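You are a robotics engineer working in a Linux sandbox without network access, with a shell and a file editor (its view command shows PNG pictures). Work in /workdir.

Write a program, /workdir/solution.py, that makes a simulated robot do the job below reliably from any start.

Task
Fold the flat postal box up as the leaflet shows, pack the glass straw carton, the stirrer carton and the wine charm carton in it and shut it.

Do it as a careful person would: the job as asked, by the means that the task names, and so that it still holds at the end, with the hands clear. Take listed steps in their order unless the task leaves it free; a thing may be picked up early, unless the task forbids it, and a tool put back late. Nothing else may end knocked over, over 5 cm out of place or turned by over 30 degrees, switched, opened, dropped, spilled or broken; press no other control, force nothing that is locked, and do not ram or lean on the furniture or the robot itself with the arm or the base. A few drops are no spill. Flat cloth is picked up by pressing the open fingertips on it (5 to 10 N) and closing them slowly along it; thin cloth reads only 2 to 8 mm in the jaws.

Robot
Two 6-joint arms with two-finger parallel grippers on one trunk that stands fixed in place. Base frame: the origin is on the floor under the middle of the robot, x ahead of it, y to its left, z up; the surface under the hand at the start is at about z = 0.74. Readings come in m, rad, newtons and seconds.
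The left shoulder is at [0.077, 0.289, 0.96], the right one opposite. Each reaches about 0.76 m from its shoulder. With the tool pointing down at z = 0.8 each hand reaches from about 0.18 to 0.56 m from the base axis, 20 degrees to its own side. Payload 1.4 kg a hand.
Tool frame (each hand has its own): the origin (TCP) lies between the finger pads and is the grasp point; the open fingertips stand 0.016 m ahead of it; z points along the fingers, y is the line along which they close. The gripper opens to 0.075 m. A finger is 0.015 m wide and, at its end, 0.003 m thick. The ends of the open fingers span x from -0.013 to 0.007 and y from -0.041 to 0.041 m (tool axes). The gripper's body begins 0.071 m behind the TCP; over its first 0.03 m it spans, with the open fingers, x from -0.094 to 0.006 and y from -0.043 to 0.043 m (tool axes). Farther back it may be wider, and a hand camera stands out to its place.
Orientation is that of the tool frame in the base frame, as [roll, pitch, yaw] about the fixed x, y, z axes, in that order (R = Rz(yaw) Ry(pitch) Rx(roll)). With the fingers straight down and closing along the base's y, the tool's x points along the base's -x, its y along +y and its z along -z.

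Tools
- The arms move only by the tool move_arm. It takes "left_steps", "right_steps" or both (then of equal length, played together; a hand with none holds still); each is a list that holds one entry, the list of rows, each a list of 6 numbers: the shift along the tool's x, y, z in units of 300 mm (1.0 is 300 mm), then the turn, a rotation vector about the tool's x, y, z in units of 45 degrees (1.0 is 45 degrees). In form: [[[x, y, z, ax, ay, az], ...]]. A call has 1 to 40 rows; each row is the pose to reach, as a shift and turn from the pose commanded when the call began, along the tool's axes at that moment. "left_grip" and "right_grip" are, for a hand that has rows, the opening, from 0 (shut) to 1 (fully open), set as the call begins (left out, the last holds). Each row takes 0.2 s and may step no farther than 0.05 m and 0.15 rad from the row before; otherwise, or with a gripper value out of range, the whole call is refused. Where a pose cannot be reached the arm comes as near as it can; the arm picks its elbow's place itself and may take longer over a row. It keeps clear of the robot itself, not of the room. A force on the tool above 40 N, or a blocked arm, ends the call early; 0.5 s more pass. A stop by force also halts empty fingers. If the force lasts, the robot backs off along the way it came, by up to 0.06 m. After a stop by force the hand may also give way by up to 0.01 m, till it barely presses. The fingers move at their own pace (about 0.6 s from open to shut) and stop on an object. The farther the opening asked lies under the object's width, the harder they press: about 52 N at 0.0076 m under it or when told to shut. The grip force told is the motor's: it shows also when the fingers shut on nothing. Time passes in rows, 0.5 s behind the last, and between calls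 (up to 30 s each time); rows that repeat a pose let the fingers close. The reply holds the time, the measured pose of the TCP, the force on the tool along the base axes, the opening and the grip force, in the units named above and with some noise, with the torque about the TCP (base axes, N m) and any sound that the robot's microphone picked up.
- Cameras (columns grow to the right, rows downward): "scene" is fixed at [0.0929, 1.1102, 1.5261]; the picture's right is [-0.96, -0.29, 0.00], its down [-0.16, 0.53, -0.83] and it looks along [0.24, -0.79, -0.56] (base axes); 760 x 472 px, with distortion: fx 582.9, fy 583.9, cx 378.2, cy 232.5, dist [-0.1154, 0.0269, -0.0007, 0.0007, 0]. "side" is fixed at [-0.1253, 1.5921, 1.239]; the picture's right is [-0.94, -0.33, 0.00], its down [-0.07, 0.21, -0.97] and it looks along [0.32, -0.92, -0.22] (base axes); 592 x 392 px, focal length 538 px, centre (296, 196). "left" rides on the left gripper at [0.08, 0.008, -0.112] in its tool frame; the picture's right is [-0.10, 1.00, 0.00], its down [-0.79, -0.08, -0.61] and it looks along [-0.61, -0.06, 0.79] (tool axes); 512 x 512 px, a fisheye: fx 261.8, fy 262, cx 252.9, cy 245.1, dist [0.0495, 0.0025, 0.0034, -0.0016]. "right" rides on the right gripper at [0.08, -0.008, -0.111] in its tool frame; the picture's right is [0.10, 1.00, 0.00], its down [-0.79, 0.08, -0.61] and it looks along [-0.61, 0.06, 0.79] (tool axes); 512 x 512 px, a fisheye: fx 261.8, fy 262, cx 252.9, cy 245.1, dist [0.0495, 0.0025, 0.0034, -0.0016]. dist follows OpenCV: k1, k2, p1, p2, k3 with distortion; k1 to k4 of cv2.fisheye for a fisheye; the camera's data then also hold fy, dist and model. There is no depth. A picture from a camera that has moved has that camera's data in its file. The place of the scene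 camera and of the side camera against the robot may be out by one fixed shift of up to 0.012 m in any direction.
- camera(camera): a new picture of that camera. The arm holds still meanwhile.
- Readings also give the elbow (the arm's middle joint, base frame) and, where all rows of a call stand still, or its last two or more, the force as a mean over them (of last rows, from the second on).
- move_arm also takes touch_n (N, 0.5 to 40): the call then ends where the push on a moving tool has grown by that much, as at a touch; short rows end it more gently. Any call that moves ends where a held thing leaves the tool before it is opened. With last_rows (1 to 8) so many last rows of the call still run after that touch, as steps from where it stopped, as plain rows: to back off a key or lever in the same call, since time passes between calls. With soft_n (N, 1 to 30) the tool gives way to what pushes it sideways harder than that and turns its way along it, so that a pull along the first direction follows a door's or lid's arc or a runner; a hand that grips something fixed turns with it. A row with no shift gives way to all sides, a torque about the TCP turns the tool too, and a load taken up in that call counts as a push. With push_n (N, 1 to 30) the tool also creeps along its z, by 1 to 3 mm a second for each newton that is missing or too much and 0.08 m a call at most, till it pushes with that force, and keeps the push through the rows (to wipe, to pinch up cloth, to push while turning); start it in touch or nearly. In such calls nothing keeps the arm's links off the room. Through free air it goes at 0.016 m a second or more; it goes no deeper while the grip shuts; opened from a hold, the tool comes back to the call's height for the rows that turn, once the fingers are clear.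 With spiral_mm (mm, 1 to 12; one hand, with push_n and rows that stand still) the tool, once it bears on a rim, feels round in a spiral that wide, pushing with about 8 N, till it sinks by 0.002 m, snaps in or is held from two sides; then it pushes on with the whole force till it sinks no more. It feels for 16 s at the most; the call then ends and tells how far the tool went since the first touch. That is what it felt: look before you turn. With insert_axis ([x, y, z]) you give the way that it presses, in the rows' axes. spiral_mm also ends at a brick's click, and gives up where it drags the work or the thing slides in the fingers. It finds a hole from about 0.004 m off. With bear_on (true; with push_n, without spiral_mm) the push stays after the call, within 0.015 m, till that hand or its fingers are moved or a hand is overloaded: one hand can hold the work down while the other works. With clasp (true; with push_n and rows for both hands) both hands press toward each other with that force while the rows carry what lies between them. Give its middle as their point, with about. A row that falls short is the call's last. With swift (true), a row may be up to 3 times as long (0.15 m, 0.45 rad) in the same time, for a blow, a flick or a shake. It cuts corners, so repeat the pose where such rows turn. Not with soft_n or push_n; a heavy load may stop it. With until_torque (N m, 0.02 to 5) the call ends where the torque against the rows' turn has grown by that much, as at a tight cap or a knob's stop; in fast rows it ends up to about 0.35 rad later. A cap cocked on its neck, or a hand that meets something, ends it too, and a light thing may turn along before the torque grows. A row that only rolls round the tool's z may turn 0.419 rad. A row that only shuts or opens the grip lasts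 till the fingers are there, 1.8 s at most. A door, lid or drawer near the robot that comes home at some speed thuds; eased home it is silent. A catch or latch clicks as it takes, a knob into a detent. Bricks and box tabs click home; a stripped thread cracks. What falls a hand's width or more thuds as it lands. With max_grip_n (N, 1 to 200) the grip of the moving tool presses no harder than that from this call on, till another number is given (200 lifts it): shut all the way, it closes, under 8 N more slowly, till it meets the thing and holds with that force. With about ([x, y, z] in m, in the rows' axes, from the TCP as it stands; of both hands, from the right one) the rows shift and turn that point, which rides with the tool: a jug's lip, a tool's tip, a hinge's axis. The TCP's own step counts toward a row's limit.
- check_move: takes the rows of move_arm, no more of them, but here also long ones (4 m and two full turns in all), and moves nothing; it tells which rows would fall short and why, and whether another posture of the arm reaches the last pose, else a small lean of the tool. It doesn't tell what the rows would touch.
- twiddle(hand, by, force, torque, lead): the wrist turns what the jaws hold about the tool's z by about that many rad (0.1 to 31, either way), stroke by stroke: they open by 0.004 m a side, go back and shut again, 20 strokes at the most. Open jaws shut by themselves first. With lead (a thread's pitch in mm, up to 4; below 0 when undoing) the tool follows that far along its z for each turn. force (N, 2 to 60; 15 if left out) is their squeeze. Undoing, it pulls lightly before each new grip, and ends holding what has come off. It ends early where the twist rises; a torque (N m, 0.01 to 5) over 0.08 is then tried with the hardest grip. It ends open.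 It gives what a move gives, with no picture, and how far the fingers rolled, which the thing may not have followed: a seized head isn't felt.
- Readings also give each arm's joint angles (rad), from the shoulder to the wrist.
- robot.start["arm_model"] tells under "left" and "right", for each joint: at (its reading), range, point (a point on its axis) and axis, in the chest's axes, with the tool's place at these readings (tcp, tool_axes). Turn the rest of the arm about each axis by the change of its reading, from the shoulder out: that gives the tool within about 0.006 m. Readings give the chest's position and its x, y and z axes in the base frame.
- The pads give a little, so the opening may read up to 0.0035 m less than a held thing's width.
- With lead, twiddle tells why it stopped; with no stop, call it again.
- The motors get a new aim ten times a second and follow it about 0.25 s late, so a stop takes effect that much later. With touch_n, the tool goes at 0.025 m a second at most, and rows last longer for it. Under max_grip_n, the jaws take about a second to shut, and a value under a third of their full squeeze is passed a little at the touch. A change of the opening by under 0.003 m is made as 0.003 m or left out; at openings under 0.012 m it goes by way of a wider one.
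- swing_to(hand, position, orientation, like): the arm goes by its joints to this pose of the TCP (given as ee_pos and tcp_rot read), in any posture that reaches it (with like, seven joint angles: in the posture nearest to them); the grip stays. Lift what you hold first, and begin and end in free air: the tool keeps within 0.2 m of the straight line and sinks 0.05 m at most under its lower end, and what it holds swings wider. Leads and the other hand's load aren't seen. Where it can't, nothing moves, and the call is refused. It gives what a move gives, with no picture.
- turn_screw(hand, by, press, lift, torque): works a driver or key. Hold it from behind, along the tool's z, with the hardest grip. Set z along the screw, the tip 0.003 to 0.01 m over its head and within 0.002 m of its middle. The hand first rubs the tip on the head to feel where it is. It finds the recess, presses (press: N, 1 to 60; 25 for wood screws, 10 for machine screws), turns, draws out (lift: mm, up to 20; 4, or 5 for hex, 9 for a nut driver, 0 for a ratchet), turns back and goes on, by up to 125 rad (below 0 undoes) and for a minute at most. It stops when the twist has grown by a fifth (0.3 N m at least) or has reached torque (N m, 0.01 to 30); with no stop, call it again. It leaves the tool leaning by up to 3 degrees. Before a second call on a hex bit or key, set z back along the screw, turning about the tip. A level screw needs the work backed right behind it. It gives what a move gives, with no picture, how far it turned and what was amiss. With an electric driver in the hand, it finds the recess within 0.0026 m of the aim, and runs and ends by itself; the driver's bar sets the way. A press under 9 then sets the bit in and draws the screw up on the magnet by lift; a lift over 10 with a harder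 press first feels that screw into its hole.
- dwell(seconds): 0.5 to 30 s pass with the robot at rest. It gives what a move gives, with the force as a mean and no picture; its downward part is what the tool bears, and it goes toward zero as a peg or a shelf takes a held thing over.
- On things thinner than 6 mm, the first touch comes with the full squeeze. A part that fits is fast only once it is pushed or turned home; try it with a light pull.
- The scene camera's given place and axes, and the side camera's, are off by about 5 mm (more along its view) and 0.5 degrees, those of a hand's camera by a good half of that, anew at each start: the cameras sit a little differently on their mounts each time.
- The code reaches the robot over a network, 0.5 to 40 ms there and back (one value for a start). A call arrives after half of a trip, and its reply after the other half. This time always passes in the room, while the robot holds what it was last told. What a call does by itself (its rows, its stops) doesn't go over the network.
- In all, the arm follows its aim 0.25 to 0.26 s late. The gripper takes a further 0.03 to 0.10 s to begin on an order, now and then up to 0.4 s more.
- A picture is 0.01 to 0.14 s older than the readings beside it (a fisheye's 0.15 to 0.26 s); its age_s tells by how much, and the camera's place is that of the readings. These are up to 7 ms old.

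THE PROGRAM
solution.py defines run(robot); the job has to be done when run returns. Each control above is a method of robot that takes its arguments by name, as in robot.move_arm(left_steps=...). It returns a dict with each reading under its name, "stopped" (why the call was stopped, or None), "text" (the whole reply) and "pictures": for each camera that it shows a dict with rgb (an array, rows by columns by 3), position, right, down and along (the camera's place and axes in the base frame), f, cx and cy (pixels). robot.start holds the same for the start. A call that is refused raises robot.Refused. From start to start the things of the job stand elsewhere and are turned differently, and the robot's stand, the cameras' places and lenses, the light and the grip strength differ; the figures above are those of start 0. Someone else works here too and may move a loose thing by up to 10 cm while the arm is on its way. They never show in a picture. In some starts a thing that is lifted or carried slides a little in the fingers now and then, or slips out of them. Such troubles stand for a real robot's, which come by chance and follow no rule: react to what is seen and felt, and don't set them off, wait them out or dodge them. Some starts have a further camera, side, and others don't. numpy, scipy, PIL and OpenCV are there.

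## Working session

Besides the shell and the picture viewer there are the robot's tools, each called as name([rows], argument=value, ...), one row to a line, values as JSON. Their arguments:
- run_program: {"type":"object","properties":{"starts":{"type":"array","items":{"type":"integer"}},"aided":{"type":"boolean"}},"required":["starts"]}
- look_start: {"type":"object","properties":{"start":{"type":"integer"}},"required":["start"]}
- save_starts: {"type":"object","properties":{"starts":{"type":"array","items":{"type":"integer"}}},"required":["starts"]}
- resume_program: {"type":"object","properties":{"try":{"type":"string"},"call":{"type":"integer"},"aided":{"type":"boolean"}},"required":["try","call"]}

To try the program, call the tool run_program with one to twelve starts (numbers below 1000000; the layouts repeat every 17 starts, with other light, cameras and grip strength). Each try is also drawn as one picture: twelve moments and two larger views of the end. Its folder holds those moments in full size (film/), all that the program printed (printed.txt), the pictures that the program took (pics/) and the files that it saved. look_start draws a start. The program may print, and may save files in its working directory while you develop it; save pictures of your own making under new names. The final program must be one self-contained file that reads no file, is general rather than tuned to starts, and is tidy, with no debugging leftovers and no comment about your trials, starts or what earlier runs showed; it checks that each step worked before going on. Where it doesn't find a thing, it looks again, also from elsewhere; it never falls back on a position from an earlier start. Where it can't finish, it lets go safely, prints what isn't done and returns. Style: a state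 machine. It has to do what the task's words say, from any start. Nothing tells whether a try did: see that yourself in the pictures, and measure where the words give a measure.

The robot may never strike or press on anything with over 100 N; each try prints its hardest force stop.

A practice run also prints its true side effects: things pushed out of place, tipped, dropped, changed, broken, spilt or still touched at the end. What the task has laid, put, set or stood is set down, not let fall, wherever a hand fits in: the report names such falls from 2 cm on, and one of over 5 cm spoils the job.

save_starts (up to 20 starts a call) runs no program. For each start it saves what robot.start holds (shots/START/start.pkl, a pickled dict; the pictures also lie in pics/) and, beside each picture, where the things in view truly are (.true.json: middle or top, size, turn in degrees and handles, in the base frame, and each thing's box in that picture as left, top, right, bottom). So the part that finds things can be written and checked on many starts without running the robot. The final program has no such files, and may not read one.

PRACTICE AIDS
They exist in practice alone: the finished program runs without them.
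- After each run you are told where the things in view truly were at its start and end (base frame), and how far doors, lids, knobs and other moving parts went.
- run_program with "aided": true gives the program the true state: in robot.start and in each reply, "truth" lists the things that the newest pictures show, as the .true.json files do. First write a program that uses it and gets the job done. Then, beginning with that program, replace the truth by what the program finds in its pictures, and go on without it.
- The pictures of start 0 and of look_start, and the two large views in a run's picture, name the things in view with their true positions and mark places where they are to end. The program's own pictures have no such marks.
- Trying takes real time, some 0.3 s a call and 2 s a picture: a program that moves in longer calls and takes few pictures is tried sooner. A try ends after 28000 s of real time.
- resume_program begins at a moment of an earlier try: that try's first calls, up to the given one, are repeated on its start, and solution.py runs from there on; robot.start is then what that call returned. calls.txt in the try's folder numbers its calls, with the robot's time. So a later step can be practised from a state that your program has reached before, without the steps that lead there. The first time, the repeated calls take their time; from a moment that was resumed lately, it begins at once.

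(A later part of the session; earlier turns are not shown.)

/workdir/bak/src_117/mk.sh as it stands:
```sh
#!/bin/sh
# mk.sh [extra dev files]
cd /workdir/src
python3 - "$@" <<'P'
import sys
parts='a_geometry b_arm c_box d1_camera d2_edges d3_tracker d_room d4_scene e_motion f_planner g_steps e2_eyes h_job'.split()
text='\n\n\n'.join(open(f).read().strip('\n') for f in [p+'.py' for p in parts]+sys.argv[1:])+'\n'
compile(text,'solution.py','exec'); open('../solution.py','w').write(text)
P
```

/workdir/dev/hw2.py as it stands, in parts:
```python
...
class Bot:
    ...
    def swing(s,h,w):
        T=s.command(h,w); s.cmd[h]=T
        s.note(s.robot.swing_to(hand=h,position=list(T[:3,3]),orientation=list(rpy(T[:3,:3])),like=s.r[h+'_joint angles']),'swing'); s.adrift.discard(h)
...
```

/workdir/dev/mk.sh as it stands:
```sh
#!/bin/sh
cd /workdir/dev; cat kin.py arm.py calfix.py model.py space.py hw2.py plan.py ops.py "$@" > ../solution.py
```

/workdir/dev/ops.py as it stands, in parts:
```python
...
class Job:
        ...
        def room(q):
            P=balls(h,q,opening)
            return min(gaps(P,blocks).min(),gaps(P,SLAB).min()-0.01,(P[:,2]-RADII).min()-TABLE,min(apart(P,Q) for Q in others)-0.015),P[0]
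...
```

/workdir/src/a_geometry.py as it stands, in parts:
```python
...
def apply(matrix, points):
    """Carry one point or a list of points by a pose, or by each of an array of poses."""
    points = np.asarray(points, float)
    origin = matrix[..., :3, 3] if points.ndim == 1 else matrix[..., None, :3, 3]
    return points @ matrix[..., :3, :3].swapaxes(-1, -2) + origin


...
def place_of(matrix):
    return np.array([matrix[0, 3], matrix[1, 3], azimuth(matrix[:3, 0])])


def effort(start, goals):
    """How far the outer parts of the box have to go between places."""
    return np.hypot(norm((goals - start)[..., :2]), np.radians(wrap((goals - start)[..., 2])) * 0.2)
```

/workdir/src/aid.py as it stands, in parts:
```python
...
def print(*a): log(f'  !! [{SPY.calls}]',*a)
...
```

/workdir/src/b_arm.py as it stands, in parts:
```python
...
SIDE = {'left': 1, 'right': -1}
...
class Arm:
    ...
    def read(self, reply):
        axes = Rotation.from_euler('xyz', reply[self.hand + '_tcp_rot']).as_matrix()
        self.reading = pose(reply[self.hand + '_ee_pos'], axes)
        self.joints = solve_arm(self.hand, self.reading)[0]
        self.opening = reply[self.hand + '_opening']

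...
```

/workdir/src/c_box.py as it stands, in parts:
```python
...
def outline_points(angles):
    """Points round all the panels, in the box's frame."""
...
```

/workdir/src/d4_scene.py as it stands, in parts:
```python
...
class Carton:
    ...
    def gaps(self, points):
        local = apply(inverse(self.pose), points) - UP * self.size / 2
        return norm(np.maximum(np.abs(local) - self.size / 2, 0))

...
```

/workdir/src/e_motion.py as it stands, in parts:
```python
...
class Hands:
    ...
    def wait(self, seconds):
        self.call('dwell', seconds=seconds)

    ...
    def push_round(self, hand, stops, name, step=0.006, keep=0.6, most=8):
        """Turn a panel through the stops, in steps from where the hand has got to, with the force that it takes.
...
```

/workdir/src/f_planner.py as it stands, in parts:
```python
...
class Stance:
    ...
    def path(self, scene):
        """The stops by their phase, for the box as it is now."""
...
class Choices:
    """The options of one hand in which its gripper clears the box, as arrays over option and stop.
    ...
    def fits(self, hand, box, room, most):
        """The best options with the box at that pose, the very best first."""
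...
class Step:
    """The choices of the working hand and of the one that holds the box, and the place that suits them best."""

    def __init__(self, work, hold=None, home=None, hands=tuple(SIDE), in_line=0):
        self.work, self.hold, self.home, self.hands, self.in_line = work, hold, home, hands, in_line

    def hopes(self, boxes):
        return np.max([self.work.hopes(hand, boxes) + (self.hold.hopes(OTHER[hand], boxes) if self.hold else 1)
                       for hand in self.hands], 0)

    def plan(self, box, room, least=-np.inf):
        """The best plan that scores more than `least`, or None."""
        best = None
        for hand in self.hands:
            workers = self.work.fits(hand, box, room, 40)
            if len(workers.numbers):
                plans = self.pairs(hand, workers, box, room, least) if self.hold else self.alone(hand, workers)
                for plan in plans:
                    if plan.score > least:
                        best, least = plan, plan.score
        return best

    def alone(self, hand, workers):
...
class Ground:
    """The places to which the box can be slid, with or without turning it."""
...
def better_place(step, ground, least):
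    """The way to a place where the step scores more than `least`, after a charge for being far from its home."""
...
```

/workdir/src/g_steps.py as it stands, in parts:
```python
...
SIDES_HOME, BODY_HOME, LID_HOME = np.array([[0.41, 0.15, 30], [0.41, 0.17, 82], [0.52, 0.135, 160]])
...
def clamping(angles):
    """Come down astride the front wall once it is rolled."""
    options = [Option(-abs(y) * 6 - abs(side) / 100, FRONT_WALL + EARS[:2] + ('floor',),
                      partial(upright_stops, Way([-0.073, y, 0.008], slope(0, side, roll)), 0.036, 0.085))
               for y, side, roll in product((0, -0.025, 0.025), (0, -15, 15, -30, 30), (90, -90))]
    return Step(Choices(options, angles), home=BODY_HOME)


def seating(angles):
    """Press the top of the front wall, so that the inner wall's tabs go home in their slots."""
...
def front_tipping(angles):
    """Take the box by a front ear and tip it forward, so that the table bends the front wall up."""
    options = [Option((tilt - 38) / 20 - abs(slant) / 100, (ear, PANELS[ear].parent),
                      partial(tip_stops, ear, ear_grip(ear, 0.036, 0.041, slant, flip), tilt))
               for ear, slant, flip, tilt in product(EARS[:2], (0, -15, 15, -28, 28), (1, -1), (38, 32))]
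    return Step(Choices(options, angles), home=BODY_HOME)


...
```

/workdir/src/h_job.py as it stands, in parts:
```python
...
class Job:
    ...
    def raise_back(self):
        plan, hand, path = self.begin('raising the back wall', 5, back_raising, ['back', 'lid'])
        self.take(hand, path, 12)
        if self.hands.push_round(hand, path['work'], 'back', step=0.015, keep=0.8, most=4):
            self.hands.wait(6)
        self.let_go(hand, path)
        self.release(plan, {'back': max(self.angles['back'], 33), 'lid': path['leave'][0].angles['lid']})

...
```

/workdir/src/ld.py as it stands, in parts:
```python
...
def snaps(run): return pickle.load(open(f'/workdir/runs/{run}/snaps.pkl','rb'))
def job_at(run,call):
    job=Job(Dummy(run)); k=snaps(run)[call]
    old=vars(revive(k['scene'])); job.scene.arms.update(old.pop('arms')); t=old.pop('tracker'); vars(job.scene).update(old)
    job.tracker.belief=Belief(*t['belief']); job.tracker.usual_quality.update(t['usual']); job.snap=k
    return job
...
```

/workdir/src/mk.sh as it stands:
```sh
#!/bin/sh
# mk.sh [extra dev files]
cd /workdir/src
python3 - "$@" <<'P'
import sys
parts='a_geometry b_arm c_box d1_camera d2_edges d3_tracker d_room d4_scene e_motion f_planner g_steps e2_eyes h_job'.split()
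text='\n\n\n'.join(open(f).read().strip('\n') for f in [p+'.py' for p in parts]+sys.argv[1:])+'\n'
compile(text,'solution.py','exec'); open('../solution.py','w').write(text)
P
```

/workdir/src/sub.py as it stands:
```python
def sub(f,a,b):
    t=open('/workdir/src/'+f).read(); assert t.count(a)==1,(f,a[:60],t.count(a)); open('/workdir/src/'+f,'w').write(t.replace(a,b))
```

```bash
cd /workdir/src; cat > p.py <<'E'
from sub import sub
sub('f_planner.py','''    """The choices of the working hand and of the one that holds the box, and the place that suits them best."""

    def __init__(self, work, hold=None, home=None, hands=tuple(SIDE), in_line=0):
        self.work, self.hold, self.home, self.hands, self.in_line = work, hold, home, hands, in_line
''','''    """The choices of the working hand and of the one that holds the box, and the place that suits them best.

    `swing` holds points through which the step swings the card; a place where they brush something scores less.
    """

    def __init__(self, work, hold=None, home=None, hands=tuple(SIDE), in_line=0, swing=np.zeros((0, 3))):
        self.work, self.hold, self.home, self.hands, self.in_line, self.swing = work, hold, home, hands, in_line, swing
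''')
sub('f_planner.py','''        best = None
        for hand in self.hands:
            workers = self.work.fits(hand, box, room, 40)
''','''        charge = 1.5 if room.gaps(apply(box, self.swing)).min(initial=1) < 0.01 else 0
        best, least = None, least + charge
        for hand in self.hands:
            workers = self.work.fits(hand, box, room, 40)
''')
sub('f_planner.py','''                        best, least = plan, plan.score
        return best
''','''                        best, least = plan._replace(score=plan.score - charge), plan.score
        return best
''')
sub('g_steps.py','''    return Step(Choices(options, angles), home=BODY_HOME)


def flap_bending''','''    swing = np.vstack([outline_points({**angles, 'floor': tilt, 'front': tilt}) for tilt in (12, 25, 38)])
    return Step(Choices(options, angles), home=BODY_HOME, swing=swing[swing[:, 2] > 0.06])


def flap_bending''')
sub('h_job.py','''        if self.hands.push_round(hand, path['work'], 'back', step=0.015, keep=0.8, most=4):
            self.hands.wait(6)
''','''        self.hands.push_round(hand, path['work'], 'back', step=0.015, keep=0.8, most=4)
        self.hands.wait(6)
''')
E
python3 p.py; cat ld.py; cat t28.py; cat a_geometry.py | sed -n 1,132p
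```

```text
# offline: load the whole dev solution and revive a snapshot
import pickle,sys,time,os,glob
os.chdir('/tmp')
for _f in 'a_geometry b_arm c_box d1_camera d2_edges d3_tracker d_room d4_scene e_motion f_planner g_steps e2_eyes h_job truth'.split(): exec(open(f'/workdir/src/{_f}.py').read())
np.set_printoptions(precision=3,suppress=True,linewidth=200)
_t=open('/workdir/src/aid.py').read(); exec(_t[_t.index('def revive'):_t.index('def spy_on')])
class Dummy:
    def __init__(s,run): s.start=pickle.load(open('/workdir/shots/0/start.pkl','rb'))
def snaps(run): return pickle.load(open(f'/workdir/runs/{run}/snaps.pkl','rb'))
def job_at(run,call):
    job=Job(Dummy(run)); k=snaps(run)[call]
    old=vars(revive(k['scene'])); job.scene.arms.update(old.pop('arms')); t=old.pop('tracker'); vars(job.scene).update(old)
    job.tracker.belief=Belief(*t['belief']); job.tracker.usual_quality.update(t['usual']); job.snap=k
    return job
def room_picture(scene,T=None,k=5):
    h=scene.room.heights; im=cv2.applyColorMap(np.uint8(np.clip(h/0.2,0,1)**0.5*255),cv2.COLORMAP_VIRIDIS)
    im=cv2.resize(im[::-1,::-1],None,fx=k,fy=k,interpolation=cv2.INTER_NEAREST)
    px=lambda p:tuple(np.int32([(170-(p[1]+0.8)/CELL)*k,(110-(p[0]+0.1)/CELL)*k]))
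    for p,M in zip(PANELS.values(),scene.panels):
        Q=apply(M,np.c_[p.outline,np.zeros(len(p.outline))]); cv2.polylines(im,[np.array([px(q) for q in Q])],True,(255,255,255))
    cv2.line(im,px([np.polyval(scene.room.edge,-0.7),-0.7]),px([np.polyval(scene.room.edge,0.8),0.8]),(0,0,255))
    for n,t in (T or {}).items():
        if 'size' in t and 'yaw' in t and 'postal' not in n:
            c=np.array([[-1,-1,0],[1,-1,0],[1,1,0],[-1,1,0]])*np.array(t['size'])/2@about(UP,t['yaw']).T+t['centre']
            cv2.polylines(im,[np.array([px(q) for q in c])],True,(0,128,255))
    return im
def grid(T,cols,name='a'):
    T=list(T)
    while len(T)%cols: T.append(T[0]*0)
    cv2.imwrite(f'/workdir/v/{name}.png',np.vstack([np.hstack(T[i:i+cols]) for i in range(0,len(T),cols)]))
exec(open('/workdir/src/ld.py').read())
SL={'glass straw carton':(13,0),'stirrer carton':(7,-50),'wine charm carton':(10,54)}
for run in sorted(sum([glob.glob('/workdir/runs/'+a+'*') for a in sys.argv[1:]],[])):
    try: R=pickle.load(open(run+'/rec.pkl','rb'))
    except: continue
    S=pickle.load(open(run+'/snaps.pkl','rb')); T=S[max(c for c in S if S[c]['state']=='pack')]['seen']; place=true_place(T)
    print(run[-11:],*[np.round(apply(inverse(on_table(place)),T[n]['centre'])[:2]*1e3-s) for n,s in SL.items()])
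"""Fold a flat postal box, pack three cartons in it and shut it.

The parts, in their order: geometry, the arms, the model of the box, sight, motion,
the planner, the steps that it chooses among, and the state machine that does the job.
Lengths are in metres and forces in newtons; joints are in radians, other angles in degrees.
"""
import re
from collections import Counter, defaultdict, namedtuple
from contextlib import suppress
from copy import copy
from functools import cached_property, lru_cache, partial
from itertools import product

import cv2
import numpy as np
from scipy import ndimage
from scipy.spatial.distance import cdist
from scipy.spatial.transform import Rotation
from scipy.stats import siegelslopes

# ======================================================================== geometry

X, Y, UP = np.eye(3)
NOTHING = np.zeros(3)
TABLE = 0.74


class Trouble(Exception):
    """A step cannot go on as it was planned."""


class Hopeless(Trouble):
    """A step has been tried as often as makes sense."""


def norm(vectors):
    return np.sqrt(np.square(vectors).sum(-1))


def dot(a, b):
    return (a * b).sum(-1)


def unit(vectors):
    return vectors / norm(vectors)[..., None]


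def cross(a, b):
    a, b = np.asarray(a), np.asarray(b)
    return a[..., [1, 2, 0]] * b[..., [2, 0, 1]] - a[..., [2, 0, 1]] * b[..., [1, 2, 0]]


def rotation(vector):
    return cv2.Rodrigues(np.array(vector, float))[0]


def rotation_vector(axes):
    return cv2.Rodrigues(np.array(axes))[0].ravel()


def about(axis, degrees):
    return rotation(axis * np.radians(degrees))


def spin(axis, radians):
    """Rotations about the coordinate axis with that number, for an array of angles."""
    i, j = (axis + 1) % 3, (axis + 2) % 3
    axes = np.zeros(np.shape(radians) + (3, 3))
    axes[..., axis, axis] = 1
    axes[..., i, i] = axes[..., j, j] = np.cos(radians)
    axes[..., j, i] = np.sin(radians)
    axes[..., i, j] = -axes[..., j, i]
    return axes


def pose(point, axes=np.eye(3)):
    matrix = np.zeros(np.shape(point)[:-1] + (4, 4))
    matrix[..., :3, :3], matrix[..., :3, 3], matrix[..., 3, 3] = axes, point, 1
    return matrix


def nudge(change):
    """The pose that is given as a shift and a rotation vector."""
    return pose(change[:3], rotation(change[3:]))


def inverse(matrix):
    return np.linalg.inv(matrix)


def change_to(start, end):
    """The shift and the rotation vector that lead from one pose to another, along the axes of the first."""
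    change = inverse(start) @ end
    return np.r_[change[:3, 3], rotation_vector(change[:3, :3])]


def apply(matrix, points):
    """Carry one point or a list of points by a pose, or by each of an array of poses."""
    points = np.asarray(points, float)
    origin = matrix[..., :3, 3] if points.ndim == 1 else matrix[..., None, :3, 3]
    return points @ matrix[..., :3, :3].swapaxes(-1, -2) + origin


def frame(z, x):
    z = unit(z)
    x = unit(x - z * (x @ z))
    return np.column_stack([x, cross(z, x), z])


def on_table(place):
    """The pose of what lies on the table at (x, y, heading)."""
    place = np.asarray(place, float)
    return pose(place * [1, 1, 0] + UP * TABLE, spin(2, np.radians(place[..., 2])))


def azimuth(direction):
    return np.degrees(np.arctan2(direction[1], direction[0]))


def wrap(degrees):
    return (degrees + 180) % 360 - 180


def place_of(matrix):
    return np.array([matrix[0, 3], matrix[1, 3], azimuth(matrix[:3, 0])])


def effort(start, goals):
    """How far the outer parts of the box have to go between places."""
    return np.hypot(norm((goals - start)[..., :2]), np.radians(wrap((goals - start)[..., 2])) * 0.2)
```

```bash
cd /workdir/src; cat > t41.py <<'E'
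exec(open('/workdir/src/ld.py').read())
for run in sorted(sum([glob.glob('/workdir/runs/'+a+'*') for a in sys.argv[1:]],[])):
    name=run.split('/')[-1]
    try: S=snaps(name)
    except Exception as e: continue
    cs=[c for c in sorted(S) if S[c]['state']=='fold_front']
    if not cs: continue
    job=job_at(name,cs[0]); sc=job.scene
    t=time.process_time(); step=front_tipping(sc.angles); plan=step.plan(sc.box,sc.room)
    gap=sc.room.gaps(apply(sc.box,step.swing)).min()
    worth=plan.score-4*effort(step.home,place_of(sc.box)) if plan else -9
    s=''
    if worth<=0.7:
        places=better_place(step,Ground(sc,True),worth+0.4); s=None if places is None else places[-1]
    print(name,cs[0],place_of(sc.box),len(step.swing),f'gap {gap:.3f} worth {worth:.2f}',s,f'{time.process_time()-t:.1f}')
E
python3 t41.py 117 118 115 114
```

```text
115_start35 611 [ 0.41   0.172 81.368] 198 gap 0.105 worth 1.99  0.1
115_start36 458 [ 0.407  0.174 94.084] 198 gap 0.065 worth 1.55  0.1
115_start37 463 [  0.364   0.274 105.984] 196 gap -0.005 worth -0.06 [ 0.36  0.27 70.  ] 0.3
115_start38 496 [ 0.389  0.147 94.268] 194 gap 0.046 worth 1.79  0.1
115_start39 461 [ 0.411  0.174 81.808] 200 gap 0.095 worth 1.98  0.1
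115_start40 602 [  0.437   0.2   104.573] 194 gap 0.053 worth 1.37  0.1
115_start42 482 [ 0.416  0.171 91.891] 194 gap 0.085 worth 1.56  0.1
115_start58 586 [ 0.389  0.151 94.087] 201 gap 0.055 worth 1.80  0.1
117_start43 583 [ 0.409  0.174 82.059] 196 gap 0.105 worth 1.98  0.1
117_start44 511 [  0.44    0.172 106.283] 196 gap 0.056 worth 1.49  0.1
117_start45 533 [ 0.413  0.173 93.029] 194 gap 0.076 worth 1.69  0.1
117_start46 490 [ 0.386  0.15  93.631] 194 gap 0.046 worth 1.80  0.1
118_start47 458 [ 0.391  0.15  93.717] 196 gap 0.055 worth 1.80  0.1
118_start48 596 [  0.412   0.221 105.611] 194 gap 0.027 worth 1.46  0.1
118_start49 587 [  0.412   0.175 105.068] 199 gap 0.035 worth 1.53  0.1
118_start50 456 [  0.36    0.225 105.077] 201 gap -0.005 worth -0.09 [ 0.41   0.245 82.   ] 0.3
118_start51 506 [ 0.411  0.176 82.19 ] 201 gap 0.105 worth 1.97  0.1
118_start52 528 [ 0.41   0.173 80.906] 201 gap 0.115 worth 1.98  0.1
118_start53 479 [ 0.413  0.174 92.77 ] 194 gap 0.076 worth 1.57  0.1
118_start54 451 [  0.364   0.297 114.288] 205 gap -0.005 worth -0.20 [ 0.36  0.22 58.  ] 0.3
```

```bash
cd /workdir/src; ./mk.sh truth.py aid.py; cat aid.py | head -60
```

```text
# ---- development only
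import pickle,time,glob,traceback
np.set_printoptions(precision=3,suppress=True,linewidth=200)
LOG=open('log.txt','w'); EVENTS=[]; SNAPS={}
def log(*a): __builtins__['print'](*a,file=LOG,flush=True) if isinstance(__builtins__,dict) else __builtins__.print(*a,file=LOG,flush=True)
def print(*a): log(f'  !! [{SPY.calls}]',*a)
def short(angles,names=None): return ' '.join(f'{n}={a:.0f}' for n,a in angles.items() if (n in names if names is not None else abs(a)>0.6))
class Spy:
    def __init__(s,robot): s.robot,s.start,s.Refused=robot,robot.start,robot.Refused; s.calls=0; s.seen={}; s.rec=[]; s.note(robot.start,'start',{})
    def note(s,r,name,a):
        s.last=r; s.now={t['name']:t for t in r.get('truth') or []}; s.seen.update(s.now)
        if name not in ('start','camera'):
            A=JOB.scene.arms; s.rec.append(dict(call=s.calls,name=name,time=r['time'],angles=true_angles(s.now),place=true_place(s.now) if 'flat postal box' in s.now else None,box=JOB.scene.box,
              ways={h:vars(A[h].way) for h in SIDE},points={h:A[h].point for h in SIDE},r={k:v for k,v in r.items() if k not in('pictures','truth','text')},cartons={n:t for n,t in s.now.items() if 'carton' in n}))
        for k in r:
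            if k=='heard' or 'reach' in k or 'leant' in k or k=='stopped' and r[k]: log(f'   [{s.calls}] {k[:22]}: {str(r[k])[:110]}')
    def __getattr__(s,name):
        def call(**a):
            s.calls+=1; r=getattr(s.robot,name)(**a); s.note(r,name,a); return r
        return call
def plain(o):
    if isinstance(o,Room): return ('@','Room',dict(heights=o.heights,edge=o.edge))
    if isinstance(o,Tracker): return ('@','Tracker',dict(belief=tuple(o.belief),doubts=dict(o.doubts),usual=dict(o.usual_quality),fixed=set(o.fixed)))
    if isinstance(o,(Arm,Way,Scene,Carton)): return ('@',type(o).__name__,plain(vars(o)))
    if isinstance(o,View): return ('@','View',o.id)
    if isinstance(o,Load): return None
    if type(o) is dict: return {k:plain(v) for k,v in o.items()}
    if type(o) is list: return [plain(v) for v in o]
    return o
def revive(o):
    if type(o) is tuple and len(o)==3 and isinstance(o[0],str) and o[0]=='@':
        if o[1]=='Room': return Room(**o[2])
        if o[1]=='Tracker': return o[2]
        x=object.__new__(globals()[o[1]]); vars(x).update(revive(o[2])); return x
    if type(o) is dict: return {k:revive(v) for k,v in o.items()}
    if type(o) is list: return [revive(v) for v in o]
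    return o
def spy_on(cls,name,before=None,after=None):
    f=getattr(cls,name)
    def g(self,*a,**k):
        if before: before(self,*a,**k)
        r=f(self,*a,**k)
        if after: after(self,r,*a,**k)
        return r
    g.__name__=name; setattr(cls,name,g)
def viewed(view,r,camera,picture,arms,usual=None):
    p=dict(picture); p['rgb']=cv2.imencode('.png',np.ascontiguousarray(p['rgb'][...,::-1]))[1]; view.id=sum(e[0]=='see' for e in EVENTS)
    EVENTS.append(('see',camera,p,dict(call=SPY.calls,truth=dict(SPY.now),seen=dict(SPY.seen),arms={h:{k:v for k,v in vars(a).items() if k!='way'} for h,a in arms.items()},carried=bool(JOB.scene.carried),usual=usual)))
spy_on(View,'__init__',after=viewed)
DEPTH=[0]
def recorded(cls,name):
    f=getattr(cls,name)
    def g(self,*a):
        if not DEPTH[0]: EVENTS.append(('call',name,plain([JOB.scene.cartons.index(x) if isinstance(x,Carton) else x for x in a])))
        DEPTH[0]+=1
        try: return f(self,*a)
        finally: DEPTH[0]-=1
    setattr(cls,name,g)
for _n in 'put assume fix expect follow search calibrate resolve'.split(): recorded(Tracker,_n)
for _n in 'find furnish see_grip'.split(): recorded(Scene,_n)
```

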